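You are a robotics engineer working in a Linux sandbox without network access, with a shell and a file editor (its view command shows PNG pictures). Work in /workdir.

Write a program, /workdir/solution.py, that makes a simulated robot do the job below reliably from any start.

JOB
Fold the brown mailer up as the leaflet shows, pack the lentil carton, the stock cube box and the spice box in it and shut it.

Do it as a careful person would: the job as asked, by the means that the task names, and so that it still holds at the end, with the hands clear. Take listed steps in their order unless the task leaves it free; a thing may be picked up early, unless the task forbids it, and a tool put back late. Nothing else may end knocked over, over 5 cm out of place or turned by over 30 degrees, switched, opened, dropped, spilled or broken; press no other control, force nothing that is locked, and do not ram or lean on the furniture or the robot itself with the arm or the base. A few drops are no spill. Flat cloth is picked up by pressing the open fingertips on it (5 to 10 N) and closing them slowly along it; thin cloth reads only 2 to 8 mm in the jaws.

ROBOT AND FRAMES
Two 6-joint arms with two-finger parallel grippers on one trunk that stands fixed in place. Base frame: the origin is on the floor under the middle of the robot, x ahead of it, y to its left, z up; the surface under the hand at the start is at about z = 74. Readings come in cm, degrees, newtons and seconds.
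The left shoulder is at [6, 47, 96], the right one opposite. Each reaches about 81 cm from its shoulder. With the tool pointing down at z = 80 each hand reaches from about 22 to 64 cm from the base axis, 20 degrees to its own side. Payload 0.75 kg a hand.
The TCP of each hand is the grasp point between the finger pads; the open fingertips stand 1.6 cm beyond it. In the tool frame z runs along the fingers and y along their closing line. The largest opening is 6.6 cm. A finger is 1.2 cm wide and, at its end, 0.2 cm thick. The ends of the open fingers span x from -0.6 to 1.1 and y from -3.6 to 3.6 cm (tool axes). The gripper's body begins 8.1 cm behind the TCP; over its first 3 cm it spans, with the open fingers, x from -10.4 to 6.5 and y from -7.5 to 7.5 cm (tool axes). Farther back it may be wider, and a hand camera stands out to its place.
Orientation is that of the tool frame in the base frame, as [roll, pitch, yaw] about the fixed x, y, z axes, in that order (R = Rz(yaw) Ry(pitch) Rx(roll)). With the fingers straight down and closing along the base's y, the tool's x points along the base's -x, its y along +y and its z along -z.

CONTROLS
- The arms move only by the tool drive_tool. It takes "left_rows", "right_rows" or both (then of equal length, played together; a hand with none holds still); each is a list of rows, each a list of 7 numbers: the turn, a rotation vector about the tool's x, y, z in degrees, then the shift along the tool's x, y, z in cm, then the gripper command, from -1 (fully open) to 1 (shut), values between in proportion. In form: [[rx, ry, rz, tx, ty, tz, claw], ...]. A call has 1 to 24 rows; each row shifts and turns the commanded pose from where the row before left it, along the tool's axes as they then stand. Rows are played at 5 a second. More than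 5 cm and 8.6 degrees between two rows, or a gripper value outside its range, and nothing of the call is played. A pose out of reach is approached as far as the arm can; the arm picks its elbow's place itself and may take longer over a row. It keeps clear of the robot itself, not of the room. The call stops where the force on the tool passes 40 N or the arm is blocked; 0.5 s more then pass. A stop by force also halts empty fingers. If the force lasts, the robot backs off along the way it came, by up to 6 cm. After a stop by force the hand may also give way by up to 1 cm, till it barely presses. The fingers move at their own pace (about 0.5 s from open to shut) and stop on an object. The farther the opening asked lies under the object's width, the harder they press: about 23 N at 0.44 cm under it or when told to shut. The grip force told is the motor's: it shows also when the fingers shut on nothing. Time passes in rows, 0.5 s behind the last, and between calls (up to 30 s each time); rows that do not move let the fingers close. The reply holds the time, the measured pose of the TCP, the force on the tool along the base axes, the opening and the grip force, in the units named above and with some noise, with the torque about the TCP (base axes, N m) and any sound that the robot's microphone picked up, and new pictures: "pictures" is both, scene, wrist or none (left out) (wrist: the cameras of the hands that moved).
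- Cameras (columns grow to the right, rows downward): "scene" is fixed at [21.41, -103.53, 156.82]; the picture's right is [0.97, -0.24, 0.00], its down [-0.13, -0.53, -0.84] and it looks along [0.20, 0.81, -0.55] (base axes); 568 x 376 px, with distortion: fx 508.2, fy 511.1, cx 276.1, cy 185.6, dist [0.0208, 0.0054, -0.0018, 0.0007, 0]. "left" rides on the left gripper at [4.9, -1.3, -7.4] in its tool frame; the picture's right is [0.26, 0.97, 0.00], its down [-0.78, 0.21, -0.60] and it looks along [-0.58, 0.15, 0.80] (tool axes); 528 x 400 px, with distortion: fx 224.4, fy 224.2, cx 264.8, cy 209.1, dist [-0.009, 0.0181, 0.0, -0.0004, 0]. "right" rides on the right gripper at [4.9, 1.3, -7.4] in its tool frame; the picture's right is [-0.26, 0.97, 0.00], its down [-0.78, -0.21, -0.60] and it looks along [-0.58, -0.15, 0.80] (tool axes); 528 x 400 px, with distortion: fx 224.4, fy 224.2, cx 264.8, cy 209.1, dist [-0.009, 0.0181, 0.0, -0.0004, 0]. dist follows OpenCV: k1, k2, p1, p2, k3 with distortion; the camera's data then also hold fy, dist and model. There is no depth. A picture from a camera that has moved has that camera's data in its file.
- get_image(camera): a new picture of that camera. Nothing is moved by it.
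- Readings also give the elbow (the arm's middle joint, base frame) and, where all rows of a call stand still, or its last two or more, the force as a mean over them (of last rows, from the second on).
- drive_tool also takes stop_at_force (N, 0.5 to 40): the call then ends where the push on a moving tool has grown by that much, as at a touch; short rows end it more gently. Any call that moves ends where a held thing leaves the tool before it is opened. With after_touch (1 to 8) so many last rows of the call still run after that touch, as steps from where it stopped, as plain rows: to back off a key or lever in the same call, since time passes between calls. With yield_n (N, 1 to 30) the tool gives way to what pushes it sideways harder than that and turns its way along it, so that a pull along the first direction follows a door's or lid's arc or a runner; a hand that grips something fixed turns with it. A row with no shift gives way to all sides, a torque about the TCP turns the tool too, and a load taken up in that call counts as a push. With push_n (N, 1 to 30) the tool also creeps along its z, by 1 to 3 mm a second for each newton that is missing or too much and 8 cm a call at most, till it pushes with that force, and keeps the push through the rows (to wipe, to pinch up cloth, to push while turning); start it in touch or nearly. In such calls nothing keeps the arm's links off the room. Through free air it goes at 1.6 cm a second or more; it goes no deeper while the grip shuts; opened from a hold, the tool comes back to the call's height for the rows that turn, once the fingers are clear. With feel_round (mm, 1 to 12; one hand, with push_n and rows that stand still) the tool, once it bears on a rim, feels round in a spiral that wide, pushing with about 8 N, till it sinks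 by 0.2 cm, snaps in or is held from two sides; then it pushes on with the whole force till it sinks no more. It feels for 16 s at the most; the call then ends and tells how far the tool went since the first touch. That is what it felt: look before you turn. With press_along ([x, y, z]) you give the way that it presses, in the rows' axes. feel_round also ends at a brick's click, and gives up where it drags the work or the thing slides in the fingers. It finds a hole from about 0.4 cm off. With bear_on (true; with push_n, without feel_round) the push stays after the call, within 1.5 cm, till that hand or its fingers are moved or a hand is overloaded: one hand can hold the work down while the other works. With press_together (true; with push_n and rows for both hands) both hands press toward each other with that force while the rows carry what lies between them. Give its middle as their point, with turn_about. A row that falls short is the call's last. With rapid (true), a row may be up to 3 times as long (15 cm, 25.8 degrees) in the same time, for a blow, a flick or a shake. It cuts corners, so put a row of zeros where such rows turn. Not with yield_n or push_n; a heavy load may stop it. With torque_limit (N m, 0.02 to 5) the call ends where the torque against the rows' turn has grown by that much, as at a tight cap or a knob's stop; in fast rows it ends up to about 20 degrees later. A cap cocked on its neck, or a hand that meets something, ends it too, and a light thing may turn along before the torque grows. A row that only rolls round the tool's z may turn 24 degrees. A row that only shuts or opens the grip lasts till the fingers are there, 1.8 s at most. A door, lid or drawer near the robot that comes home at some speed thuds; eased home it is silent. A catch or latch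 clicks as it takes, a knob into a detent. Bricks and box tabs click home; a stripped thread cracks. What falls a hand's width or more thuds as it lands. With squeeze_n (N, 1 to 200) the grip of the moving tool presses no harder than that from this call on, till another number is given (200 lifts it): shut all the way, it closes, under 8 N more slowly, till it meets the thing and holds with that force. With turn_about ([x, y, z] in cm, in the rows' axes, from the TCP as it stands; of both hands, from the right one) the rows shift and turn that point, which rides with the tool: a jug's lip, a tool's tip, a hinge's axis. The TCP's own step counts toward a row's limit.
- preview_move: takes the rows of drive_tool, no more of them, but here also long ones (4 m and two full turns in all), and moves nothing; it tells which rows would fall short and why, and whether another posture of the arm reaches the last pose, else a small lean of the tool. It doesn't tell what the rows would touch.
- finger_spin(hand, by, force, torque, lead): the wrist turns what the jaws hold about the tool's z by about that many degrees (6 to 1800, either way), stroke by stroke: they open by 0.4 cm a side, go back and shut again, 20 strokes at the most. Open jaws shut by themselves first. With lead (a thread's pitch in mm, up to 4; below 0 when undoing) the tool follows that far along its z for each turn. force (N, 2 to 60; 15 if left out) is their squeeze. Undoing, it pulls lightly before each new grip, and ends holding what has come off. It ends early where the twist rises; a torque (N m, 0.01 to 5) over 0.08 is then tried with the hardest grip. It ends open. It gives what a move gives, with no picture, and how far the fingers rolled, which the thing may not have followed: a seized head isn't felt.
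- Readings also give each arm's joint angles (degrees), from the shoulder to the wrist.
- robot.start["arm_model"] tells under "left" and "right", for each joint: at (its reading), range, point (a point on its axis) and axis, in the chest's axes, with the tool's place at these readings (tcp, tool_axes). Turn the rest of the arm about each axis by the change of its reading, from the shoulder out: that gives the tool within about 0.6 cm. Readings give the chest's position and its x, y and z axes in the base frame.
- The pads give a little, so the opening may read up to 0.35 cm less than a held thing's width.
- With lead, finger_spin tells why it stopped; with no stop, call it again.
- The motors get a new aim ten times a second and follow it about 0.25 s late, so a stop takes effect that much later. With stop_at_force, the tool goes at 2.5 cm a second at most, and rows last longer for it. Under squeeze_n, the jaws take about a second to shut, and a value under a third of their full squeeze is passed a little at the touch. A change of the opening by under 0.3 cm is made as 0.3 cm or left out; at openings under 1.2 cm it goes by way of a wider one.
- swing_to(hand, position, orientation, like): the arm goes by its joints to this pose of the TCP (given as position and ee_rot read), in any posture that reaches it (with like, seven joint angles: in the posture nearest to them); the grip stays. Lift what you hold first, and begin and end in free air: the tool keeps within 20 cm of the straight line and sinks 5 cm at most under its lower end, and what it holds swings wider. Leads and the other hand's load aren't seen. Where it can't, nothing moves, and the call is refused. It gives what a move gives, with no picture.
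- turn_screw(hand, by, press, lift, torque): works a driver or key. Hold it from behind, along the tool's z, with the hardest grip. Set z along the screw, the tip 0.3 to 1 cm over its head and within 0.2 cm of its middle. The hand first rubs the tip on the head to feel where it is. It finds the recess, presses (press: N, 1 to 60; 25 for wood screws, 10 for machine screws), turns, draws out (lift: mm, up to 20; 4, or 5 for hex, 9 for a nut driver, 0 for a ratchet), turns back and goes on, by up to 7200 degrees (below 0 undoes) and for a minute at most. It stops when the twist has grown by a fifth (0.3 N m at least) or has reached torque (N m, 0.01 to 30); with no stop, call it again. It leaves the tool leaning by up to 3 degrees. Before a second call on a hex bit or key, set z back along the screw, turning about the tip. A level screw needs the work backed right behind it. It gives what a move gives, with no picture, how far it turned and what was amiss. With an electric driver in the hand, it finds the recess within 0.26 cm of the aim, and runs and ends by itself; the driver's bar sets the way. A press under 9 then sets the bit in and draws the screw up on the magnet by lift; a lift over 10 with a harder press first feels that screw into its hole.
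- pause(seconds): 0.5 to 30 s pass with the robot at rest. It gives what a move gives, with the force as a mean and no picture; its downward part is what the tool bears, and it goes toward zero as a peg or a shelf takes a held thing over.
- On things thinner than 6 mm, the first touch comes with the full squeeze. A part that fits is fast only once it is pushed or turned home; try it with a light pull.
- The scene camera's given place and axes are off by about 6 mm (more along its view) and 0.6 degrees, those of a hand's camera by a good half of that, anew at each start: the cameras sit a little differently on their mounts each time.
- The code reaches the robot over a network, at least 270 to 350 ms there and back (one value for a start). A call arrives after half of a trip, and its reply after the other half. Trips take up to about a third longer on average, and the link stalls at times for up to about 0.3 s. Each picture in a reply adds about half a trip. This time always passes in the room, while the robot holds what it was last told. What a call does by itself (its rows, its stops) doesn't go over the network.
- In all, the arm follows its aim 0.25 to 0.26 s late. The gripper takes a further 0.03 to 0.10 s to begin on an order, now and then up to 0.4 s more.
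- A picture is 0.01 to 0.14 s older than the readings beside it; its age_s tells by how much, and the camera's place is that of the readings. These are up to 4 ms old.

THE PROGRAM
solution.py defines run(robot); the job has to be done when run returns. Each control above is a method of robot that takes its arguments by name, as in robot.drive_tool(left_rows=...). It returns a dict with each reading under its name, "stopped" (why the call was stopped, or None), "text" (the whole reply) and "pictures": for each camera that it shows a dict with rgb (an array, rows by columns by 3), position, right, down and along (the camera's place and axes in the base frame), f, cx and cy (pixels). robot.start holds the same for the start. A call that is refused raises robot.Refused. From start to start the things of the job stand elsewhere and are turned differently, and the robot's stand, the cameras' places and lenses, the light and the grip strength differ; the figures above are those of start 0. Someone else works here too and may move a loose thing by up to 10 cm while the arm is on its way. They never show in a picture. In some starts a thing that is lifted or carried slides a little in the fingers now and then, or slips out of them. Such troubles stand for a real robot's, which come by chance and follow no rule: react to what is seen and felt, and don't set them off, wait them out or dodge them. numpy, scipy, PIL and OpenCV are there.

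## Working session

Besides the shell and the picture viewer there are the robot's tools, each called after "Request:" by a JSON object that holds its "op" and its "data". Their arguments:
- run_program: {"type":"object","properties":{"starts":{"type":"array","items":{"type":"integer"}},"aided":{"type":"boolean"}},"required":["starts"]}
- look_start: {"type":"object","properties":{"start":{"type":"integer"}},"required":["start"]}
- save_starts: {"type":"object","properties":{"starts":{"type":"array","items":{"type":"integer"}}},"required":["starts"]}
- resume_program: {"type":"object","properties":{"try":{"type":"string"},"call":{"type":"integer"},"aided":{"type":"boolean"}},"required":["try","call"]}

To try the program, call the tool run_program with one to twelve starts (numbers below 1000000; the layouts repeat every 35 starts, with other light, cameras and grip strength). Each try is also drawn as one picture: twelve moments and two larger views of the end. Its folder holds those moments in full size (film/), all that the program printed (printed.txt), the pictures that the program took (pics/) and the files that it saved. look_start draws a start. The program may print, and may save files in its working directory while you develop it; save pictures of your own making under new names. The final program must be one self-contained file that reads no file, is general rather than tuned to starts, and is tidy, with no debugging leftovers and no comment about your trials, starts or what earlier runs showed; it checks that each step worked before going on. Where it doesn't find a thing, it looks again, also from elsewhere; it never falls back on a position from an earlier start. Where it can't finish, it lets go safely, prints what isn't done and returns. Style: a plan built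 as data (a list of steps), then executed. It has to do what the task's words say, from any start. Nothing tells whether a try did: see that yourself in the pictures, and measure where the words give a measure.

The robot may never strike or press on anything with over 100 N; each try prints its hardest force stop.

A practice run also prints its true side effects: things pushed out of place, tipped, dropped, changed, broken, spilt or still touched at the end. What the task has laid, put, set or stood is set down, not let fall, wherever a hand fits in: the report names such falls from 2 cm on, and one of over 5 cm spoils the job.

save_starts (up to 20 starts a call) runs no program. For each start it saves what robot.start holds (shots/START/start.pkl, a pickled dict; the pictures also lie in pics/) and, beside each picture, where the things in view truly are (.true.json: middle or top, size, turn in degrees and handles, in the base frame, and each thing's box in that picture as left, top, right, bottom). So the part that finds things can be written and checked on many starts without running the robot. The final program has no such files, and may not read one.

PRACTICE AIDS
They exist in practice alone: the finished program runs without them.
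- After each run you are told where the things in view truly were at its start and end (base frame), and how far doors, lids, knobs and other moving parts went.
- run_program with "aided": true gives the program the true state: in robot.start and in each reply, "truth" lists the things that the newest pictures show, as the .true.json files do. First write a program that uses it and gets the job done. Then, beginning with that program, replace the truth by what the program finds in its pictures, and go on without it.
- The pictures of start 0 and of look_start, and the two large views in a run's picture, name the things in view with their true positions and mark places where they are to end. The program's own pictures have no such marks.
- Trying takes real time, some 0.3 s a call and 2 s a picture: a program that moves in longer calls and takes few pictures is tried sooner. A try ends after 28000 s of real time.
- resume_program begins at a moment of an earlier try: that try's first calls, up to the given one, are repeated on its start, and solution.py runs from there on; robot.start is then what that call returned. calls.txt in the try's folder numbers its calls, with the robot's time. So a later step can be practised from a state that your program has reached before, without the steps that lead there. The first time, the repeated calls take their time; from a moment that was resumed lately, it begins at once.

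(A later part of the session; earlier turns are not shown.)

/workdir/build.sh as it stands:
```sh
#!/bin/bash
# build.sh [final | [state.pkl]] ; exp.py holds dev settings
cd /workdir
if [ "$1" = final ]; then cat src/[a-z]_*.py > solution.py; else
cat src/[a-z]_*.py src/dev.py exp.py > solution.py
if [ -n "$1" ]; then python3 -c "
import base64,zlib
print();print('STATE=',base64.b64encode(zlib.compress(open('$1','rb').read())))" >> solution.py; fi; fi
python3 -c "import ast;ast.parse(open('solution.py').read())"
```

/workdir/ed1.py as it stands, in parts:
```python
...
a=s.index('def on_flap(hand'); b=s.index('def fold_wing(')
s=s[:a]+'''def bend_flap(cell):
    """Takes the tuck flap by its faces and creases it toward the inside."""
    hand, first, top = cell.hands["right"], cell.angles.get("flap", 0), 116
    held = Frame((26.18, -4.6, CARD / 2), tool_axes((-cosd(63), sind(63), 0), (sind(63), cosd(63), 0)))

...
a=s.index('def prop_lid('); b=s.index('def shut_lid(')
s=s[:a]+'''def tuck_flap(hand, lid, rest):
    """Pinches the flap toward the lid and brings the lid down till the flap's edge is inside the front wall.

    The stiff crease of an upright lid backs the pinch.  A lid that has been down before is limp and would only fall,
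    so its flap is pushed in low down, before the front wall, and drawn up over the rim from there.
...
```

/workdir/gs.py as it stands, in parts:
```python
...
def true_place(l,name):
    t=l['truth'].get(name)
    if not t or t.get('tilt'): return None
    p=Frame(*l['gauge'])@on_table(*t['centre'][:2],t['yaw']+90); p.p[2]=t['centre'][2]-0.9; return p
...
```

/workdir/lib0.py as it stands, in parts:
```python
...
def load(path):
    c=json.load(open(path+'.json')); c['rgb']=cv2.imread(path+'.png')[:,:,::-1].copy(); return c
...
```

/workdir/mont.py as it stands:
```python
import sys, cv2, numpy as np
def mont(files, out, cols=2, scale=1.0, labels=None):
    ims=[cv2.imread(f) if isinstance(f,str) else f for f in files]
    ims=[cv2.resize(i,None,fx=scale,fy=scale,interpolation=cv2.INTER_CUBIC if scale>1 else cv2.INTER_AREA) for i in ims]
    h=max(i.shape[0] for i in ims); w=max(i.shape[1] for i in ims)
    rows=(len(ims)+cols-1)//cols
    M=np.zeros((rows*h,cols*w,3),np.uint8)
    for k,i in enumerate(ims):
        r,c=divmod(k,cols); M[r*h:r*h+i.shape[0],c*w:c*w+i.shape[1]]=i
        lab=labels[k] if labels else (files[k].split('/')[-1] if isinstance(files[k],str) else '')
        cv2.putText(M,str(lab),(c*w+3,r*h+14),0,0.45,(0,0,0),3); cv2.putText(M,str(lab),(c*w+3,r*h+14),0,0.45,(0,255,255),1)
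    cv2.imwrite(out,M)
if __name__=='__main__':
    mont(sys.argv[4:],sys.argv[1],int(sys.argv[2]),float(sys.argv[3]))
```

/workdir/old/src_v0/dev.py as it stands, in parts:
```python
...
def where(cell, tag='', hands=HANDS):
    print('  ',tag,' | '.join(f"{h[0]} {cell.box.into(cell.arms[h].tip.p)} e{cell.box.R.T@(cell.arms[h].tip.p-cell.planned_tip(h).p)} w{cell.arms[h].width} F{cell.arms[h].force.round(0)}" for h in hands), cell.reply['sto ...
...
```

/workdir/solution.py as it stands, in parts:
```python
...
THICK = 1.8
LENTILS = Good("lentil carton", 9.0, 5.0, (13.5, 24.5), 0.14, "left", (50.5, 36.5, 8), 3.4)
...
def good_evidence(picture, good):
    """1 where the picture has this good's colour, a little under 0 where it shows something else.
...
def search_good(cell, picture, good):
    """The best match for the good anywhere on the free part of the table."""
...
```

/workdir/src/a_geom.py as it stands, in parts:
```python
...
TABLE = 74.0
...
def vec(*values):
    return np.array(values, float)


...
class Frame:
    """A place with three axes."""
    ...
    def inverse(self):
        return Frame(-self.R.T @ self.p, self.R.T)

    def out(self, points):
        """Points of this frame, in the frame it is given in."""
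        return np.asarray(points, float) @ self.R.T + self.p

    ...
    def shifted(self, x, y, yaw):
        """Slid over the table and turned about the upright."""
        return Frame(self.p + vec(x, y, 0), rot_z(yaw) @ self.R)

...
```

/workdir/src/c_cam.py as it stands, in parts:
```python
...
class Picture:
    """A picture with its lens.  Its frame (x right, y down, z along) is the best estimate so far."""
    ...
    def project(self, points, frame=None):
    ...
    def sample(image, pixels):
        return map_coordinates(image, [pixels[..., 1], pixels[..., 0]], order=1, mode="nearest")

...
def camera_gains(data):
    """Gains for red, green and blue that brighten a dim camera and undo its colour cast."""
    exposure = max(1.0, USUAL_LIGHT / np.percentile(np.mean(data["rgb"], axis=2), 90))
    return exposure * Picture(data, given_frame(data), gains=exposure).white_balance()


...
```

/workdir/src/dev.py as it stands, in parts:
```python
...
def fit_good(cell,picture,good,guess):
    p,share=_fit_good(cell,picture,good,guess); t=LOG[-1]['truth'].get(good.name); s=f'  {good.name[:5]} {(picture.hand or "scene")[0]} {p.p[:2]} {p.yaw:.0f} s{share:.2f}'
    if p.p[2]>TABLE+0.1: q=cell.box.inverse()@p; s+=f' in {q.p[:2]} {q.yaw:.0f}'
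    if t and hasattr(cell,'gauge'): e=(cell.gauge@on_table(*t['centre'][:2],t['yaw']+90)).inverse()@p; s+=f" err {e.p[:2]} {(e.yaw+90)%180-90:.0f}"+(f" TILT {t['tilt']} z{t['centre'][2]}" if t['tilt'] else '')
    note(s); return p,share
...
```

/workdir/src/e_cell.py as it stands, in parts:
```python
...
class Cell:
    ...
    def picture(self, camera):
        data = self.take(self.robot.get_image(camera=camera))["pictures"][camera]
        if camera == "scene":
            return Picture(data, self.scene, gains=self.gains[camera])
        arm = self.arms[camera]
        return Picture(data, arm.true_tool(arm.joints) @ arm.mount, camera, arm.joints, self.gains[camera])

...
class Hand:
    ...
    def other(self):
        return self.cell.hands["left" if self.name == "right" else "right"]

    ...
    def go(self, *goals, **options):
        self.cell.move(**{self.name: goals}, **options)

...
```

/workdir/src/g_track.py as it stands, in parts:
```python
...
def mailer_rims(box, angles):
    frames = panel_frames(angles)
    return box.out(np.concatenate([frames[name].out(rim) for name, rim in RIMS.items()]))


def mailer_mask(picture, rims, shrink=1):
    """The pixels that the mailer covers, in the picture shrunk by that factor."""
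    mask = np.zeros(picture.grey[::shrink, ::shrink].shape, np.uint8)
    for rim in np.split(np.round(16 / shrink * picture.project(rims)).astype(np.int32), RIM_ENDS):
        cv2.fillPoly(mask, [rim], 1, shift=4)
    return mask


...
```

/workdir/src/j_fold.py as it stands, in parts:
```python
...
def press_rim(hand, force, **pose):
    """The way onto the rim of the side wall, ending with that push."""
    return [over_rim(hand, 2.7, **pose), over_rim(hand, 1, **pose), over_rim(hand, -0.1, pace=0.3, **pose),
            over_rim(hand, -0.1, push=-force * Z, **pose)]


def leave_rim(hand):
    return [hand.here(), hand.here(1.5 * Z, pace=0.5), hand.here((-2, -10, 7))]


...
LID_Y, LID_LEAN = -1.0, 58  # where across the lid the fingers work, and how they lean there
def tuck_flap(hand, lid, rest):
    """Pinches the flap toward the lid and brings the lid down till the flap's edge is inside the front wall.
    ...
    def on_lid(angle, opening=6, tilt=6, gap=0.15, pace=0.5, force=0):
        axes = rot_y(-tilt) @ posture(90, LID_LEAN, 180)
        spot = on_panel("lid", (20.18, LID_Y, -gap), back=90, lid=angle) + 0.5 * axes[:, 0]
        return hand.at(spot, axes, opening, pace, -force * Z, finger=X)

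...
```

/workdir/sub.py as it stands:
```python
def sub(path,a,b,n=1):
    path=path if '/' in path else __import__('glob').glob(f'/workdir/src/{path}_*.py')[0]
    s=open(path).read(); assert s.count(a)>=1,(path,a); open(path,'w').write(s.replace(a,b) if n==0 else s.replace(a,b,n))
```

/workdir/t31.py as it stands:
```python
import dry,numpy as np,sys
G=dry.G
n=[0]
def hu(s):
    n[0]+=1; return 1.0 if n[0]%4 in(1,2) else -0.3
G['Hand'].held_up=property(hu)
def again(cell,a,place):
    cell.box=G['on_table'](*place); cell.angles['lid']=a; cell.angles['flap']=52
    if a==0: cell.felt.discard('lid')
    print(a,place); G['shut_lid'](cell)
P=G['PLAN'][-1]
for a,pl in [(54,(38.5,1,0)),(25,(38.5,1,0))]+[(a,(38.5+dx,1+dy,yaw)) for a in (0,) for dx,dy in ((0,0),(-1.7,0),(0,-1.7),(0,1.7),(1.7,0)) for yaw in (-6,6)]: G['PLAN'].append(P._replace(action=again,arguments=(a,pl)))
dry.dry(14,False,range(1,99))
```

```bash
cd /workdir && cat > t40.py <<'EOF'
from gs import *
import sys
from mont import mont
S=pickle.load(open('goodset2.pkl','rb'))
class C: goods={}
def dec(l,k): return {**l['data'],'rgb':np.clip(cv2.imdecode(l['data']['rgb'],1)*k,0,255).round()}
k=float(sys.argv[1]); ims=[];labs=[]; n=0
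for d,bal,keep,first in S:
    g={c:camera_gains(dec(l,k)) for c,l in first.items()}; worst=None
    for l in keep:
        if l['by']!='take_good' or l['cam']!='left': continue
        good=LENTILS; p=true_place(l,good.name)
        if p is None or p.p[2]>TABLE+0.15 or np.linalg.norm(p.p[:2]-l['frame'][0][:2])>11 or l['tag'] not in('1','20'): continue
        pic=Picture(dec(l,k),Frame(*l['frame']),l['cam'],None,g[l['cam']])
        C.goods={good:p}; q,s=fit_good(C,pic,good,p.shifted(0.5,-0.5,3)); e=p.inverse()@q; n+=1
        if s<0.42 or np.hypot(*e.p[:2])>0.7:
            px=pic.project(p.out(np.array([(x,y,THICK) for x in (-3.8,-3.4,-3,3,3.4,3.8) for y in np.linspace(-1.9,1.9,7)])))
            worst=(d[5:],l['tag'],round(s,2),round(np.hypot(*e.p[:2]),1),np.array([np.median(pic.sample(pic.rgb[...,c],px)) for c in range(3)]).round(),round(np.percentile(dec(first['left'],k)['rgb'].mean(2),90))); im=np.clip(pic.rgb,0,255).astype(np.uint8)[...,::-1]
    if worst: print(*worst); ims.append(np.ascontiguousarray(im)); labs.append(worst[0])
print(n)
if ims: mont(ims[:6],'v/a.png',3,0.8,labs[:6])
EOF
python3 t40.py 1.12; python3 t40.py 1.25
```

```text
077_start124 20 0.05 0.3 [252. 219. 181.] 254
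076_start112 20 0.33 0.1 [245. 210. 174.] 247
075_start105 20 -0.01 14.8 [246. 229. 198.] 255
075_start103 20 0.39 0.1 [245. 205. 166.] 246
073_start33 20 0.21 0.1 [242. 199. 154.] 244
073_start32 20 -0.02 15.4 [254. 234. 197.] 244
073_start29 1 0.37 0.2 [245. 208. 168.] 233
073_start21 20 0.03 2.8 [227. 174. 132.] 220
073_start13 20 0.65 1.2 [235. 218. 219.] 218
071_start15 20 -0.02 7.1 [248. 223. 177.] 255
071_start11 20 0.27 0.3 [258. 210. 157.] 229
070_start18 1 0.05 0.4 [213. 130.  71.] 193
066_start1 20 0.28 0.3 [246. 207. 162.] 255
294
077_start132 20 0.27 0.1 [253. 218. 181.] 253
077_start127 20 0.35 0.2 [257. 226. 196.] 247
077_start125 20 0.13 0.7 [251. 209. 160.] 241
077_start124 20 -0.01 14.9 [246. 246. 206.] 255
077_start123 20 -0.09 7.5 [260. 218. 161.] 240
076_start121 20 -0.04 5.3 [252. 225. 180.] 240
076_start120 20 0.11 0.4 [254. 217. 173.] 253
076_start119 20 -0.0 5.1 [253. 218. 170.] 221
076_start118 1 0.37 0.3 [255. 232. 210.] 244
076_start117 20 0.23 4.2 [256. 201. 143.] 250
076_start116 20 0.23 4.9 [249. 204. 155.] 240
076_start115 20 0.25 0.3 [258. 202. 141.] 228
076_start113 20 0.23 4.7 [256. 234. 207.] 250
076_start112 20 -0.02 14.1 [246. 234. 193.] 255
076_start106 1 -0.0 16.6 [257. 228. 181.] 242
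075_start110 20 -0.0 14.3 [246. 221. 184.] 255
075_start108 20 -0.01 14.4 [253. 230. 193.] 252
075_start105 20 -0.01 7.2 [246. 232. 199.] 255
075_start103 20 -0.0 7.4 [246. 211. 153.] 255
075_start100 20 0.32 0.4 [257. 209. 153.] 231
073_start33 20 0.04 4.1 [246. 207. 154.] 255
073_start32 20 -0.02 7.5 [246. 225. 181.] 255
073_start29 20 -0.04 7.3 [245. 219. 166.] 255
073_start26 20 0.17 3.6 [256. 228. 193.] 241
073_start22 20 0.39 0.1 [241. 192. 143.] 238
073_start21 20 -0.02 13.7 [233. 192. 144.] 241
073_start19 20 0.2 4.7 [246. 207. 163.] 255
073_start13 20 0.59 1.2 [246. 244. 245.] 242
071_start15 20 -0.01 13.5 [246. 250. 197.] 255
071_start11 20 0.01 5.1 [258. 217. 160.] 252
070_start34 20 -0.02 14.5 [247. 239. 202.] 255
070_start18 1 0.05 0.4 [238. 145.  80.] 215
068_start8 20 0.01 5.5 [246. 233. 205.] 255
068_start0 20 0.04 4.9 [251. 217. 171.] 255
066_start7 20 0.31 0.2 [255. 212. 168.] 247
066_start31 1 -0.03 0.2 [267. 229. 182.] 242
066_start2 20 -0.04 7.8 [246. 225. 178.] 255
066_start1 20 -0.02 12.4 [246. 231. 181.] 255
294
```

View /workdir/v/a.png

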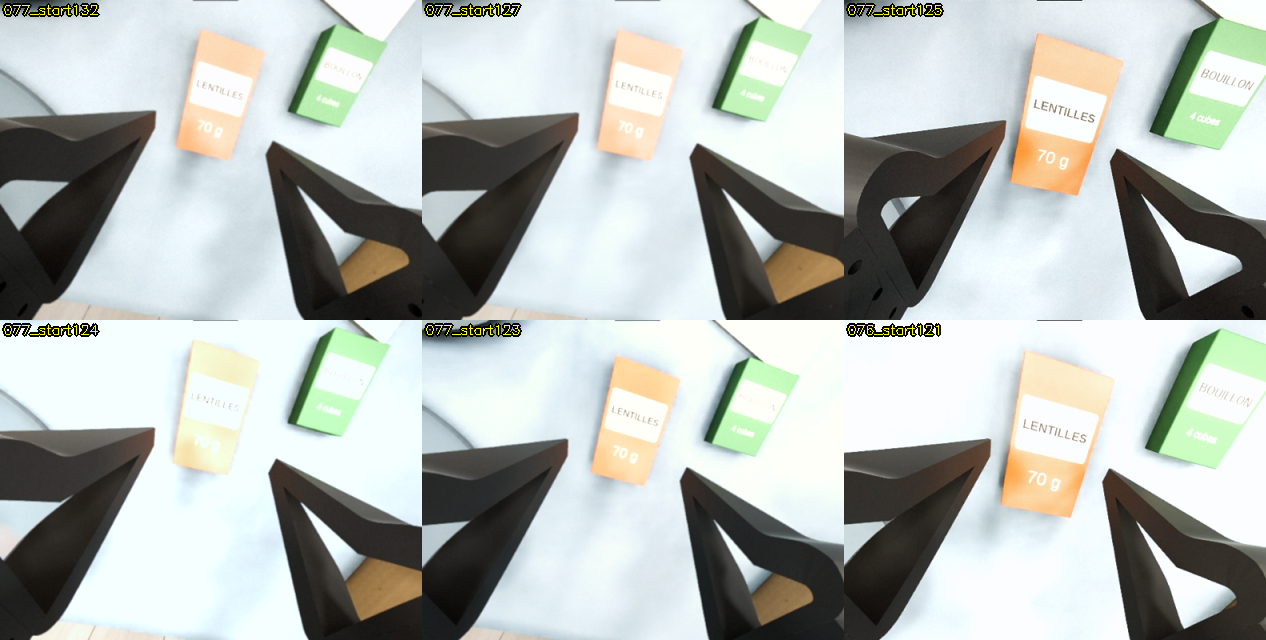

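```bash
cd /workdir && cat > t41.py <<'EOF'
from gs import *
S=pickle.load(open('goodset2.pkl','rb')); out=[]
for d,bal,keep,first in S:
    for l in keep:
        if l['by']!='take_good' or l['cam']!='left' or l['tag']!='20': continue
        p=true_place(l,LENTILS.name)
        if p is None or p.p[2]>TABLE+0.15: continue
        rgb=cv2.imdecode(l['data']['rgb'],1); pic=Picture({**l['data'],'rgb':rgb},Frame(*l['frame']))
        px=pic.project(p.out(np.array([(x,y,THICK) for x in (-3.8,-3.4,-3,3,3.4,3.8) for y in np.linspace(-1.9,1.9,7)])))
        out.append((np.median(pic.sample(pic.rgb[...,0],px)),d[5:],np.percentile(pic.sample(pic.rgb[...,0],px),[10,50,90]),np.array([np.median(pic.sample(pic.rgb[...,c],px)) for c in range(3)]),rgb.max((0,1)),np.round(100*bal['left']),round(np.percentile(rgb.mean(2),90))))
        break
for o in sorted(out,key=lambda o:-o[0])[:16]: print(*o[1:])
print(np.percentile([o[0] for o in out],[0,10,50,90]))
EOF
python3 t41.py
```

```text
073_start29 [254.4 255.  255. ] [255.  183.8 138. ] [255 255 246] [ 96.  99. 105.] 214
077_start124 [253.8 254.9 255. ] [254.9 195.2 160.7] [255 255 255] [ 99. 100. 101.] 222
073_start21 [253.9 254.9 255. ] [254.9 179.2 132.6] [255 252 230] [ 89. 102. 111.] 212
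071_start15 [254.2 254.8 255. ] [254.8 214.6 175. ] [255 255 255] [ 98.  99. 103.] 249
073_start33 [253.8 254.8 255. ] [254.8 175.6 131.7] [255 255 250] [ 95. 101. 104.] 215
073_start32 [253.5 254.8 255. ] [254.8 209.6 175.8] [255 255 255] [100. 100. 100.] 249
075_start105 [252.5 254.7 255. ] [254.7 203.3 172.1] [255 255 255] [102. 100.  98.] 228
066_start1 [252.5 254.5 255. ] [254.5 192.3 154.2] [255 255 255] [ 99. 100. 101.] 227
075_start103 [253.  254.4 255. ] [254.4 183.2 142.8] [255 255 251] [ 96. 100. 104.] 218
071_start11 [252.8 254.3 255. ] [254.3 187.  142.8] [255 255 255] [101. 100.  98.] 223
076_start117 [250.8 254.2 255. ] [254.2 178.6 138.8] [255 255 255] [101. 100.  99.] 208
068_start8 [250.2 253.  254.9] [253.  200.5 179.5] [255 255 255] [ 99. 101. 100.] 216
077_start125 [248.9 251.4 255. ] [251.4 176.2 139.4] [255 255 254] [ 98. 100. 101.] 209
073_start19 [248.9 251.1 254. ] [251.1 183.7 150.4] [255 255 255] [101. 100.  99.] 213
070_start34 [245.1 248.3 253.3] [248.3 194.9 166.7] [255 255 255] [102.  99.  99.] 216
075_start108 [245.  247.5 248.9] [247.5 185.7 151.9] [255 253 244] [ 99.  99. 101.] 207
[178.1 207.2 231.  254.6]
```

```bash
cd /workdir && cat > ed6.py <<'EOF'
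from sub import sub
sub('c','''        self.focal = vec(''','''        self.glare = np.interp(np.asarray(data["rgb"])[..., 0], (238, 248, 253), (0, 0.2, 1))  # red at its limit
        self.focal = vec(''')
sub('i','''high + 4 * picture.saturation + 6 * (red > 240), low)''','''high + 4 * picture.saturation + 35 * picture.glare, low)''')
EOF
python3 ed6.py; sed -i 's/if ims: mont.*//' t40.py; for k in 1 1.12 1.25; do echo k=$k; python3 t40.py $k; done
cat > t42.py <<'EOF'
from gs import *
import sys
S=pickle.load(open('goodset2.pkl','rb'))
class C: goods={}
def dec(l,k): return {**l['data'],'rgb':np.clip(cv2.imdecode(l['data']['rgb'],1)*k,0,255).round()}
for k in (1,1.2):
    good=LENTILS; n=0; bad=[]; miss=0
    for d,bal,keep,first in S:
        g={c:camera_gains(dec(l,k)) for c,l in first.items()}
        for l in keep:
            if l['by']!='find_good' or l['tag'] not in('1','20'): continue
            p=true_place(l,good.name)
            if p is None or p.p[2]>TABLE+0.15: continue
            pic=Picture(dec(l,k),Frame(*l['frame']),l['cam'],None,g[l['cam']]); C.goods={}
            q,s=search_good(C,pic,good); e=p.inverse()@q; n+=1
            if s<(0.58 if l['cam']=='scene' else 0.48): miss+=1
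            elif np.hypot(*e.p[:2])>1.2 or abs((e.yaw+90)%180-90)>20: bad.append((d[5:],l['tag'],l['cam'],round(s,2),round(np.hypot(*e.p[:2]),1),round(e.yaw),round(np.percentile(pic.grey,90))))
    print(k,n,'miss',miss,'bad',len(bad)); [print('  ',*b) for b in bad]
EOF
python3 t42.py
```

```text
k=1
073_start13 20 0.65 1.2 [210. 195. 196.] 194
070_start18 1 0.05 0.4 [205. 124.  68.] 172
294
k=1.12
075_start105 20 0.37 0.4 [246. 229. 198.] 255
073_start13 20 0.67 1.2 [235. 218. 219.] 218
071_start15 20 0.41 0.4 [248. 240. 202.] 255
070_start18 1 0.05 0.4 [213. 130.  71.] 193
294
k=1.25
077_start124 20 0.07 0.4 [246. 246. 206.] 255
075_start105 20 -0.18 1.5 [246. 255. 221.] 255
073_start32 20 -0.01 14.6 [246. 257. 226.] 255
073_start26 1 1.15 3.2 [256. 230. 198.] 241
073_start21 20 0.33 0.1 [233. 226. 180.] 241
073_start13 20 0.69 1.2 [246. 244. 245.] 242
071_start15 20 0.18 5.2 [246. 250. 197.] 255
070_start34 20 0.24 4.6 [247. 239. 202.] 255
070_start18 1 0.05 0.4 [238. 145.  80.] 215
068_start8 20 0.21 4.0 [246. 233. 205.] 255
066_start1 20 0.18 0.4 [246. 242. 198.] 255
294
1 299 miss 62 bad 0
1.2 299 miss 69 bad 18
   077_start126 1 scene 1.26 38.5 11 247
   076_start114 1 scene 0.62 51.7 -26 244
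   076_start114 1 scene 0.6 62.0 5 244
   076_start114 20 scene 0.66 37.1 77 244
   076_start107 1 scene 1.13 33.3 -28 245
   075_start110 1 scene 0.97 31.4 -78 255
   075_start100 1 left 0.68 6.4 89 243
   073_start21 1 left 0.83 17.7 -86 239
   073_start21 20 left 0.72 35.4 -98 243
   073_start19 1 left 1.3 28.2 -66 250
   071_start11 1 left 1.36 13.1 28 252
   070_start18 1 scene 1.18 49.4 -35 255
   068_start8 1 left 0.5 22.0 -16 255
   068_start8 1 left 0.71 26.5 86 249
   068_start8 1 left 0.9 21.2 -55 254
   068_start8 20 left 0.54 36.8 76 255
   068_start4 1 scene 0.75 39.7 22 251
   066_start12 20 left 0.53 36.5 79 255
```

```bash
cd /workdir && cat > ed7.py <<'EOF'
from sub import sub
sub('i','''def good_evidence(picture, good):
    """1 where the picture has this good's colour, a little under 0 where it shows something else.

    Orange turns toward the hue of card in glare and in shade, where it is told from card by being vivid.
    """''','''def good_evidence(cell, picture, good):
    """1 where the picture has this good's colour, a little under 0 where it shows something else.

    Orange takes the hue of card in shade, where it is the more vivid, and in glare, where only its place tells.
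    """''')
sub('i','''        high = np.where((red - green > 48) | (red > 135), high + 4 * picture.saturation + 35 * picture.glare, low)
''','''        mailer = cv2.dilate(mailer_mask(picture, mailer_rims(cell.box, cell.angles)), np.ones((9, 9), np.uint8))
        high += 4 * picture.saturation + 35 * picture.glare * (1 - mailer)
        high = np.where((red - green > 48) | (red > 135), high, low)
''')
sub('i','evidence = good_evidence(picture, good)','evidence = good_evidence(cell, picture, good)')
sub('i','picture.sample(good_evidence(picture, good), pixels)','picture.sample(good_evidence(cell, picture, good), pixels)')
EOF
python3 ed7.py
sed -i "s/C.goods={good:p};/C.box=Frame(*l['box']); C.angles=l['angles']; C.goods={good:p};/" t40.py t38.py; sed -i "s/; C.goods={}/; C.goods={}; C.box=Frame(*l['box']); C.angles=l['angles']/" t42.py
for k in 1 1.12 1.25; do echo k=$k; python3 t40.py $k; done; python3 t42.py
```

```text
k=1
073_start13 20 0.65 1.2 [210. 195. 196.] 194
070_start18 1 0.05 0.4 [205. 124.  68.] 172
294
k=1.12
075_start105 20 0.37 0.4 [246. 229. 198.] 255
073_start13 20 0.67 1.2 [235. 218. 219.] 218
071_start15 20 0.41 0.4 [248. 240. 202.] 255
070_start18 1 0.05 0.4 [213. 130.  71.] 193
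294
k=1.25
077_start124 20 0.07 0.4 [246. 246. 206.] 255
075_start105 20 -0.18 1.5 [246. 255. 221.] 255
073_start32 20 -0.01 14.6 [246. 257. 226.] 255
073_start21 20 0.33 0.1 [233. 226. 180.] 241
073_start13 20 0.69 1.2 [246. 244. 245.] 242
071_start15 20 0.18 5.2 [246. 250. 197.] 255
070_start34 20 0.24 4.6 [247. 239. 202.] 255
070_start18 1 0.05 0.4 [238. 145.  80.] 215
068_start8 20 0.21 4.0 [246. 233. 205.] 255
066_start1 20 0.18 0.4 [246. 242. 198.] 255
294
1 299 miss 62 bad 0
1.2 299 miss 81 bad 0
```

```bash
cd /workdir && cat lidtr.py; python3 lidtr.py 077; for s in 125 129; do sed -n '/^28 /,$p' runs/077_start$s/dev.txt | cut -c1-190; done; for s in 122 128; do sed -n '/^20 /,/^21 /p' runs/077_start$s/dev.txt | cut -c1-190; done
```

```text
import sys,re,glob
for d in sorted(glob.glob('runs/%s_start*'%sys.argv[1])):
    if len(sys.argv)>2 and d.split('start')[1] not in sys.argv[2].split(','): continue
    t=open(d+'/dev.txt').read(); i=t.find('\n29 ')
    if i<0: continue
    s=d[9:]+':'; lid=flap=0
    for l in t[i:].split('\n'):
        if l.strip()=='try': s+='\n  TRY'
        elif 'STOP' in l: s+=' !'
        elif 'FAILED' in l: s+=' '+l[:60]
        elif l.startswith('  look'): s+=' LOOK '+' '.join(re.findall(r'(?:lid|flap)=\S+',l))
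        m=re.match(r'   \[(\w+)\] \[ *(\S+) +(\S+) *\] (\S+)',l)
        if m:
            a=re.search(r'lid=(\S+)',l); b=re.search(r'flap=(\S+)',l); r=re.search(r' r \[([^\]]*)\] e\[([^\]]*)\] r?\d* ?w(\S+)',l)
            if not a and not b and '-a' not in sys.argv: continue
            s+=f" {a[1] if a else '-'}/{b[1] if b else '-'}"+(f"(b{float(m[2]):.1f}" if abs(float(m[2]))>0.35 else '(')+(' e%s,%s'%tuple(r[2].split()[::2]) if r and max(abs(float(v)) for v in r[2].split())>0.45 else '')+')'
    print(s.replace('()',''))
start122:
  TRY 5/118(b-0.5) 43/128(b-0.5 e0.2,0.7) 69/128(b-0.5) 70/128(b-0.5) 65/103(b-1.0 e0.6,0.4) 84/95(b-1.0) 91/89(b-1.0) 91/-(b-1.0) LOOK lid=87/91 flap=88/89
start123:
  TRY 4/115 46/128( e0.5,0.4) 70/127 70/126 65/103( e0.6,0.6) 85/94 91/89 91/- LOOK lid=92/91 flap=85/89
start124:
  TRY 5/116 48/116( e-0.2,1.) 73/116( e-0.7,-0.) ! 74/115( e-0.6,-0.2) 71/102( e0.5,0.2) 86/93 91/88 91/88 LOOK lid=101/91 flap=90/88
start125:
  TRY 3/115 ! 37/138(b-1.0 e0.6,0.7) 66/140(b-1.0) 67/139(b-1.0) 62/99(b-1.8 e0.5,0.4) 82/71(b-1.8) 85/65(b-1.8 e0.3,0.5) 85/64(b-1.8) 85/63(b-1.8) 53/69(b-1.8) LOOK lid=54/53 flap=68/69
  TRY 70/- -/119 73/117 73/117 70/102 87/93 90/90 90/89 LOOK lid=87/90 flap=87/89
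start126:
  TRY 6/118(b-0.4) 43/130(b-0.4 e0.4,0.6) 69/129(b-0.4) 69/129(b-0.4) 65/103(b-1.1 e0.5,0.4) 85/94(b-1.2) 91/89(b-1.2) 91/-(b-1.2) LOOK lid=91/91 flap=85/89
start128:
  TRY 4/113 ! 48/124 70/123 71/122 67/103(b-0.5 e0.5,0.4) 86/93(b-0.5) 91/89(b-0.5) 91/-(b-0.5) LOOK lid=94/91 flap=83/89
start129:
  TRY 3/114(b-0.5) 43/132(b-0.5 e0.5,0.6) 68/132(b-0.5) 69/132(b-0.5) 64/84(b-1.3 e0.5,0.4) 83/69(b-1.3) 85/-(b-1.3) 86/-(b-1.3 e0.5,0.3) 86/55(b-1.3 e0.5,0.2) 54/-(b-1.4) LOOK lid=55/54 flap=60/62
  TRY 69/- -/116 74/114 74/114 72/101 86/93 91/88 92/88 LOOK lid=102/92 flap=90/88
start130:
  TRY 4/116(b-0.4) ! 45/126(b-0.4 e0.2,0.6) 70/125(b-0.4) 71/125(b-0.4) 65/103(b-0.9 e0.6,0.5) 86/94(b-1.0) 91/89(b-1.0) 91/-(b-1.0) LOOK lid=92/91 flap=85/89
start131:
  TRY 4/115 46/126 69/127 70/127 66/103(b-0.5 e0.5,0.4) 86/94(b-0.5) 91/89(b-0.5) 91/-(b-0.5) LOOK lid=93/91 flap=84/89
start132:
  TRY 5/114 46/124 69/124 70/123 67/103( e0.6,0.3) 85/94(b-0.4) 91/89(b-0.4) 91/-(b-0.4) LOOK lid=93/91 flap=84/89
start133:
  TRY -/114 ! 44/129( e0.3,0.6) 69/130 69/130 64/103(b-0.8 e0.7,0.5) 84/95(b-0.8) 90/90(b-0.8) 91/88(b-0.8) LOOK lid=111/91 flap=90/88
28 set the box straight #638
  try
  look [39.1  1.2] 0.4 q[0.75] err [0.2 0. ] 0.3 Lt=90/82 Li=90/98 Rt=90/82 Ri=90/97 Rw=66/96
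29 shut the lid #649
  try
   [tuck1715] [-0.1 -0. ] -0.3 t0 Lt=82 Li=98 Lw=93 Rt=82 Ri=97 Rw=96 | l [-1.4  9.2  6.6] e[ 0.6 -0.2  0.2] w4.82 F[-4.  4. 25.]
   [tuck1722] [-0.1 -0. ] -0.3 t0 Lt=82 Li=98 Lw=93 Rt=82 Ri=97 Rw=96 | l [-1.4  9.1  6.6] e[ 0.6 -0.2  0.2] w4.86 F[-3.  4. 24.]
   [tuck1723] [-0.1 -0. ] -0.3 t0 lid=3 flap=115 Lt=82 Li=98 Lw=93 Rt=82 Ri=97 Rw=96 | l [-1.4  9.1  6.6] e[ 0.6 -0.2  0.2] w4.9 F[-2.  3. 23.]
    # 657 STOP stopped in row 10 (right hand): the held thing left the tool;  ['tuck_flap:1725']
   [tuck1725] [-1.  -0.3] -2.5 t0 lid=37 flap=138 Lt=82 Li=97 Lw=93 Rt=82 Ri=97 Rw=96 | l [-1.2  9.3  6.5] e[ 0.8 -0.1  0.1] w4.97 F[ 0. -0. 20.] r [-1.3 -0.8 11.7] e[ 0.6 -0.1  0.7] w3.38 F
   [tuck1728] [-1.  -0.3] -2.5 t0 lid=66 flap=140 Lt=82 Li=97 Lw=93 Rt=82 Ri=97 Rw=95 | l [-1.2  9.3  6.5] e[ 0.8 -0.   0.1] w4.97 F[-1.  1. 19.] r [-2.9 -0.8  8.1] e[ 0.2 -0.   0.1] w3.46 F
   [tuck1731] [-1.  -0.3] -2.5 t0 lid=67 flap=139 Lt=82 Li=97 Lw=93 Rt=82 Ri=97 Rw=95 | r [-3.  -0.8  8. ] e[ 0.1 -0.  -0. ] w3.46 F[-0.  1.  5.]
   [shut1751] [-1.8 -0.5] -3.9 t0 lid=62 flap=99 Lt=82 Li=97 Lw=93 Rt=82 Ri=97 Rw=95 | r [-4.7 -0.9  9.1] e[ 0.5 -0.1  0.4] w6.05 F[-0.  0. -3.]
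   [shut1754] [-1.8 -0.5] -3.9 t0 lid=82 flap=71 Lt=82 Li=97 Lw=93 Rt=82 Ri=97 Rw=95 | r [-5.3 -0.7  7.1] e[ 0.3 -0.   0.3] w5.98 F[-2. -2.  8.]
   [shut1756] [-1.8 -0.5] -3.9 t0 lid=85 flap=65 Lt=82 Li=97 Lw=93 Rt=82 Ri=97 Rw=95 | r [-5.3 -0.7  6.8] e[0.3 0.  0.5] w5.98 F[-2. -3. 10.]
   [shut1756] [-1.8 -0.5] -3.9 t0 lid=85 flap=64 Lt=82 Li=97 Lw=93 Rt=82 Ri=97 Rw=95 | r [-5.3 -0.6  6.7] e[0.3 0.1 0.4] w6.05 F[-1. -3. 12.]
   [shut1756] [-1.8 -0.5] -3.9 t0 lid=85 flap=63 Lt=82 Li=97 Lw=93 Rt=82 Ri=97 Rw=95 | r [-5.3 -0.5  6.7] e[0.3 0.2 0.3] w6.08 F[-0. -2. 18.]
   [shut1761] [-1.8 -0.5] -3.9 t0 lid=53 flap=69 Lt=82 Li=97 Lw=93 Rt=82 Ri=97 Rw=95 |
  look [37.4  0.7] -3.5 q[0.87] err [-0.  0.] -0.0 lid=54/53 flap=68/69 Lt=90/82 Li=90/97 Rt=90/82 Ri=90/97 Rw=66/95
  try
   [tuck1715] [ 0. -0.] 0.0 t0 Lt=82 Li=97 Lw=93 Rt=82 Ri=97 Rw=95 | l [-1.8  9.2  6.6] e[ 0.2 -0.1  0.2] w4.93 F[-6.  5. 23.]
   [tuck1717] [ 0.1 -0. ] 0.0 t0 Lt=82 Li=97 Lw=93 Rt=82 Ri=97 Rw=95 | l [-1.7  9.2  6.6] e[ 0.3 -0.1  0.2] w4.93 F[-5.  6. 22.]
   [tuck1718] [ 0.1 -0. ] 0.0 t0 lid=70 Lt=82 Li=97 Lw=93 Rt=82 Ri=97 Rw=95 | l [-1.7  9.2  6.6] e[ 0.3 -0.1  0.2] w4.93 F[-4.  4. 22.] r [-5.3 -0.7  8.8] e[0.1 0.  0.1] w4.79 F[1. 1. 4.]
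   [tuck1719] [ 0.2 -0.1] 0.3 t0 flap=119 Lt=82 Li=97 Lw=93 Rt=82 Ri=97 Rw=95 | l [-1.7  9.2  6.6] e[ 0.3 -0.1  0.2] w4.93 F[-5.  4. 22.] r [-1.6 -0.9 10.9] e[ 0.3 -0.2 -0.3] w4.28 F[-3. -1.
   [tuck1728] [ 0.2 -0.1] 0.3 t0 lid=73 flap=117 Lt=82 Li=97 Lw=93 Rt=82 Ri=97 Rw=95 | l [-1.7  9.2  6.6] e[ 0.3 -0.1  0.2] w4.93 F[-4.  4. 22.] r [-3.2 -1.   7.7] e[ 0.2 -0.3 -0.2] w3.85 F[
   [tuck1731] [ 0.2 -0.1] 0.3 t0 lid=73 flap=117 Lt=82 Li=97 Lw=93 Rt=82 Ri=97 Rw=95 | r [-3.2 -1.   7.7] e[ 0.1 -0.3 -0.2] w3.85 F[1. 0. 5.]
   [shut1751] [-0.1 -0. ] -0.4 t0 lid=70 flap=102 Lt=82 Li=97 Lw=93 Rt=82 Ri=97 Rw=95 | r [-4.7 -0.9  8.8] e[ 0.4 -0.1  0.2] w6.05 F[ 0.  1. -2.]
   [shut1754] [-0.2 -0. ] -0.4 t0 lid=87 flap=93 Lt=82 Li=97 Lw=93 Rt=82 Ri=97 Rw=95 | r [-5.3 -0.8  6.8] e[ 0.3 -0.1 -0. ] w6.01 F[-2. -4.  5.]
   [shut1756] [-0.2 -0. ] -0.4 t0 lid=90 flap=90 Lt=82 Li=97 Lw=93 Rt=82 Ri=97 Rw=95 | r [-5.5 -0.8  6.3] e[ 0.2 -0.1 -0. ] w6.01 F[-0. -1.  5.]
   [shut1761] [-0.2 -0. ] -0.4 t0 lid=90 flap=89 Lt=82 Li=97 Lw=93 Rt=82 Ri=97 Rw=95 |
  look [37.2  0.7] -3.7 q[0.89] err [0.1 0.1] 0.2 lid=87/90 flap=87/89 Lt=90/82 Li=90/97 Rt=90/82 Ri=90/97 Rw=61/95
end #716
done
28 set the box straight #574
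  try
  look [39.   1.3] 0.1 q[0.68] err [ 0.5 -0. ] -0.0 Rt=90/83 Ri=90/96
29 shut the lid #585
  try
   [tuck1715] [-0.5  0. ] 0.0 t0 Rt=83 Ri=96 Rw=98 | l [-1.8  9.2  6.6] e[ 0.2 -0.1  0.1] w4.9 F[-8.  8. 25.]
   [tuck1722] [-0.5  0. ] 0.0 t0 Rt=83 Ri=96 Rw=98 | l [-1.8  9.2  6.6] e[ 0.2 -0.1  0.1] w4.88 F[-8.  7. 25.]
   [tuck1723] [-0.5  0. ] 0.0 t0 lid=3 flap=114 Rt=83 Ri=96 Rw=98 | l [-1.8  9.2  6.6] e[ 0.2 -0.1  0.1] w4.9 F[-8.  6. 24.]
   [tuck1725] [-0.5 -0.1] -0.6 t0 lid=43 flap=132 Rt=83 Ri=96 | l [-1.7  9.2  6.6] e[ 0.3 -0.1  0.1] w4.93 F[-7.  5. 23.] r [-1.4 -0.8 11.5] e[ 0.5 -0.   0.6] w3.35 F[1. 2. 2.]
   [tuck1728] [-0.5 -0.1] -0.6 t0 lid=68 flap=132 Rt=83 Ri=96 | l [-1.7  9.2  6.6] e[ 0.3 -0.2  0.1] w4.91 F[-6.  5. 24.] r [-3.  -0.8  8. ] e[ 0.2 -0.   0.1] w3.38 F[0. 1. 6.]
   [tuck1731] [-0.5 -0.1] -0.6 t0 lid=69 flap=132 Rt=83 Ri=96 | r [-3.  -0.8  8. ] e[ 0.1 -0.   0. ] w3.4 F[0. 1. 5.]
   [shut1751] [-1.3 -0.2] -1.3 t0 lid=64 flap=84 Rt=83 Ri=96 | r [-4.7 -0.8  9. ] e[ 0.5 -0.1  0.4] w6.0 F[-0. -0. -1.]
   [shut1754] [-1.3 -0.2] -1.3 t0 lid=83 flap=69 Rt=83 Ri=96 | r [-5.3 -0.7  7. ] e[ 0.3 -0.   0.2] w5.98 F[-2. -3.  7.]
   [shut1756] [-1.3 -0.2] -1.3 t0 lid=85 Rt=83 Ri=96 | r [-5.2 -0.7  6.7] e[0.4 0.1 0.4] w5.98 F[-2. -2.  9.]
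   [shut1756] [-1.3 -0.2] -1.3 t0 lid=86 Rt=83 Ri=96 | r [-5.1 -0.6  6.6] e[0.5 0.2 0.3] w6.0 F[ 0. -1. 11.]
   [shut1756] [-1.3 -0.2] -1.3 t0 lid=86 flap=55 Rt=83 Ri=96 | r [-5.1 -0.6  6.5] e[0.5 0.2 0.2] w6.0 F[-0. -1. 15.]
   [shut1761] [-1.4 -0.2] -1.7 t0 lid=54 Rt=83 Ri=96 |
  look [37.7  1.1] -1.7 q[0.77] err [ 0.1 -0. ] -0.0 lid=55/54 flap=60/62 Rt=90/83 Ri=90/96
  try
   [tuck1715] [-0.1  0. ] 0.0 t0 Rt=83 Ri=96 | l [-1.5  9.3  6.6] e[ 0.5 -0.1  0.1] w4.96 F[-4.  3. 22.]
   [tuck1717] [-0.1  0. ] 0.0 t0 Rt=83 Ri=96 | l [-1.5  9.2  6.6] e[ 0.5 -0.1  0.1] w4.95 F[-3.  4. 22.]
   [tuck1718] [-0.1  0. ] 0.0 t0 lid=69 Rt=83 Ri=96 | l [-1.5  9.2  6.6] e[ 0.5 -0.1  0.1] w4.95 F[-3.  2. 22.] r [-5.3 -0.7  9.1] e[0.1 0.  0.1] w4.98 F[1. 1. 3.]
   [tuck1719] [0. 0.] 0.5 t0 flap=116 Rt=83 Ri=96 | l [-1.5  9.3  6.5] e[ 0.5 -0.1  0.1] w4.96 F[-3.  2. 21.] r [-1.7 -0.9 11. ] e[ 0.2 -0.2 -0.2] w4.22 F[-2. -0. -4.]
   [tuck1728] [0.1 0. ] 0.5 t0 lid=74 flap=114 Rt=83 Ri=96 | l [-1.5  9.3  6.5] e[ 0.5 -0.1  0.1] w4.96 F[-4.  3. 21.] r [-3.2 -1.   7.7] e[ 0.2 -0.3 -0.2] w3.89 F[-0. -1.  5.]
   [tuck1731] [0.1 0. ] 0.5 t0 lid=74 flap=114 Rt=83 Ri=96 | r [-3.2 -1.   7.6] e[ 0.1 -0.3 -0.3] w3.89 F[ 0. -1.  5.]
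   [shut1751] [0. 0.] 0.5 t0 lid=72 flap=101 Rt=83 Ri=96 | r [-4.9 -0.8  8.7] e[ 0.3 -0.1  0.1] w5.97 F[ 1.  0. -3.]
   [shut1754] [0. 0.] 0.5 t0 lid=86 flap=93 Rt=83 Ri=96 | r [-5.4 -0.8  6.9] e[ 0.2 -0.   0.1] w5.95 F[-2. -3.  5.]
   [shut1756] [0. 0.] 0.5 t0 lid=91 flap=88 Rt=83 Ri=96 | r [-5.5 -0.8  6.1] e[ 0.1 -0.1 -0.3] w5.95 F[-2. -1.  4.]
   [shut1761] [0. 0.] 0.5 t0 lid=92 flap=88 Rt=83 Ri=96 |
  look [37.9  1.1] -1.6 q[0.79] err [0.2 0. ] -0.3 lid=102/92 flap=90/88 Rt=90/83 Ri=90/96
end #649
done
20 pack the lentil carton #429
  try
  lenti s [50.7 36.4] 7 s0.64 err [ 0.3 -0. ] -1
  lenti l [50.3 36.7] 8 s0.61 err [-0.1  0.3] 0
  lenti l [50.3 36.6] 8 s0.59 err [-0.1  0.3] 0
    # 443 STOP stopped in row 8 (left hand): the held thing left the tool; th ['pack:1296']
  FAILED: stopped in row 8 (left hand): the held thing left the tool; the commanded pose is now the measured o
   [fail] [-0.1 -0.1] -0.1 t0 Lt=82 Li=98 Rt=81 Ri=98 | l [ 5.1 29.9  6.3] e[0. 0. 0.] w2.56 F[0. 0. 0.] r [ -7.1 -21.5  15.4] e[0. 0. 0.] w6.57 F[-1. -2. -1.]
  lenti r [ 30.1 -10.3] 65 s-0.00 in [ -8.5 -11.7] 66 err [-24.4 -43.6] 58
  lenti r [28.  13.9] -38 s-0.00 in [-11.   12.5] -36 err [-23.7 -19.2] -44
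  inside q[0.97, 0.94] err [-0.1 -0.1] -0.0 le 32.5..38.8
  try
  lenti s [49.8 35.9] 7 s0.42 err [0.4 0.1] 0
  lenti l [49.6 35.9] 7 s0.62 err [0.3 0.1] 1
  lenti l [49.2 36.1] 7 s0.60 err [-0.1  0.4] 0
  lenti l [49.1 36.1] 7 s0.59 err [-0.2  0.3] 0
  lenti r [39.1  4.4] -1 s0.62 in [0.2 3.4] 0 err [ 0.  -0.2] 1
  inside q[0.98] err [-0.1 -0.2] -0.1 le 0.9..6.0
21 pack the stock cube box #483
20 pack the lentil carton #428
  try
  lenti s [51.1 36.1] 15 s0.48 err [ 0.9 -0.7] 8
  lenti l [50.5 36.6] 7 s0.58 err [ 0.4 -0.1] -1
  lenti l [50.1 36.4] 8 s0.62 err [-0.  -0.2] 0
  lenti l [50.  36.5] 8 s0.62 err [-0.1 -0.1] 0
    # 440 STOP stopped in row 10 (left hand): the held thing left the tool; t ['pack:1296']
  FAILED: stopped in row 10 (left hand): the held thing left the tool; the commanded pose is now the measured 
   [fail] [ 0.  -0.1] 0.4 t0 Lt=84 Li=96 Rt=81 | l [ 1.4 26.6  8.3] e[0. 0. 0.] w1.34 F[-0. -1.  0.] r [ -6.9 -21.2  15.4] e[0. 0. 0.] w6.61 F[ 0. -1. -0.]
  lenti r [ 29.6 -10.2] 41 s-0.00 in [ -9.2 -11.4] 42 err [-16.6 -40.9] 39
  lenti r [28.9 13.9] -40 s-0.00 in [-10.3  12.7] -39 err [-16.4 -16.7] -42
  inside q[0.98, 0.99] err [-0.  -0.1] -0.1 le 32.5..38.8
  try
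  lenti s [45.1 31.1] 3 s0.70 err [ 0.5 -0.1] 1
  lenti l [44.8 31.1] 2 s0.62 err [ 0.1 -0.1] -0
  lenti l [44.7 31.2] 2 s0.60 err [ 0.1 -0. ] -0
  lenti r [39.6  4.5] -0 s0.62 in [0.5 3.6] 0 err [0.1 0. ] 0
  inside q[0.98] err [ 0.  -0.1] 0.0 le 1.1..6.2
21 pack the stock cube box #480
```

```bash
cd /workdir && cat > ed8.py <<'EOF'
from sub import sub
sub('j','''    holder, limp = hand.other, "lid" in hand.cell.felt
    tight = 120 if limp else 128
    holder.go(*press_rim(holder, 18, lean=LID_LEAN, spread=5))
''','''    limp = "lid" in hand.cell.felt
    tight = 120 if limp else 128
''')
sub('j','''            holder.go(*leave_rim(holder))
            return
''','''            return
''')
sub('j','''        tuck_flap(hand, lid, np.clip(cell.angles["flap"], 45, 70))
        hand.go(on_lid(72, 4.2, 28, force=1), on_lid(72, 5.2, 18, force=1), on_lid(73, 6, 10, force=1))
''','''        hand.other.go(*press_rim(hand.other, 18, lean=LID_LEAN, spread=5))
        tuck_flap(hand, lid, np.clip(cell.angles["flap"], 45, 70))
        hand.go(on_lid(72, 4.2, 28, force=2), on_lid(72, 5.2, 18, force=2), on_lid(74, 6, 10, force=2))
        hand.other.go(*leave_rim(hand.other))
''')
EOF
python3 ed8.py; ./build.sh; awk 'length>120{print FILENAME": "FNR": "length}' src/[a-z]_*.py; python3 t31.py | tail -22 | cut -c1-150
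```

```text
14 17 roll the right side in False r.stalk-card:0.2[1593]
14 22 make room between them False r.finger-lenti:0.0[1327] r.finger-stock:0.0[1327] hands:2.2[1327]
14 23 pack the spice box  r.finger-lenti:0.0[1204] r.finger-stock:0.0[1204]
14 26 fold the left wing in  r.finger-spice:0.0[1684] hands:2.4[1687]
14 27 fold the right wing in  l.finger-lenti:0.2[1684] l.finger-spice:0.0[1684] hands:2.4[1687]
14 28 set the box straight  card-lenti:0.1[] card-stock:0.1[] card-spice:0.1[]
14 29 shut the lid  r.rail-card:0.1[1763] r.cam-card:0.2[1733]
54 (38.5, 1, 0)
25 (38.5, 1, 0)
0 (38.5, 1, -6)
14 32 shut the lid  r.j4:3.3[1736]
0 (38.5, 1, 6)
0 (36.8, 1, -6)
14 34 shut the lid  r.j4:0.0[1736]
0 (36.8, 1, 6)
0 (38.5, -0.7, -6)
0 (38.5, -0.7, 6)
0 (38.5, 2.7, -6)
14 38 shut the lid  r.stalk-card:0.1[1736] r.j4:1.5[1736]
0 (38.5, 2.7, 6)
0 (40.2, 1, -6)
0 (40.2, 1, 6)
```

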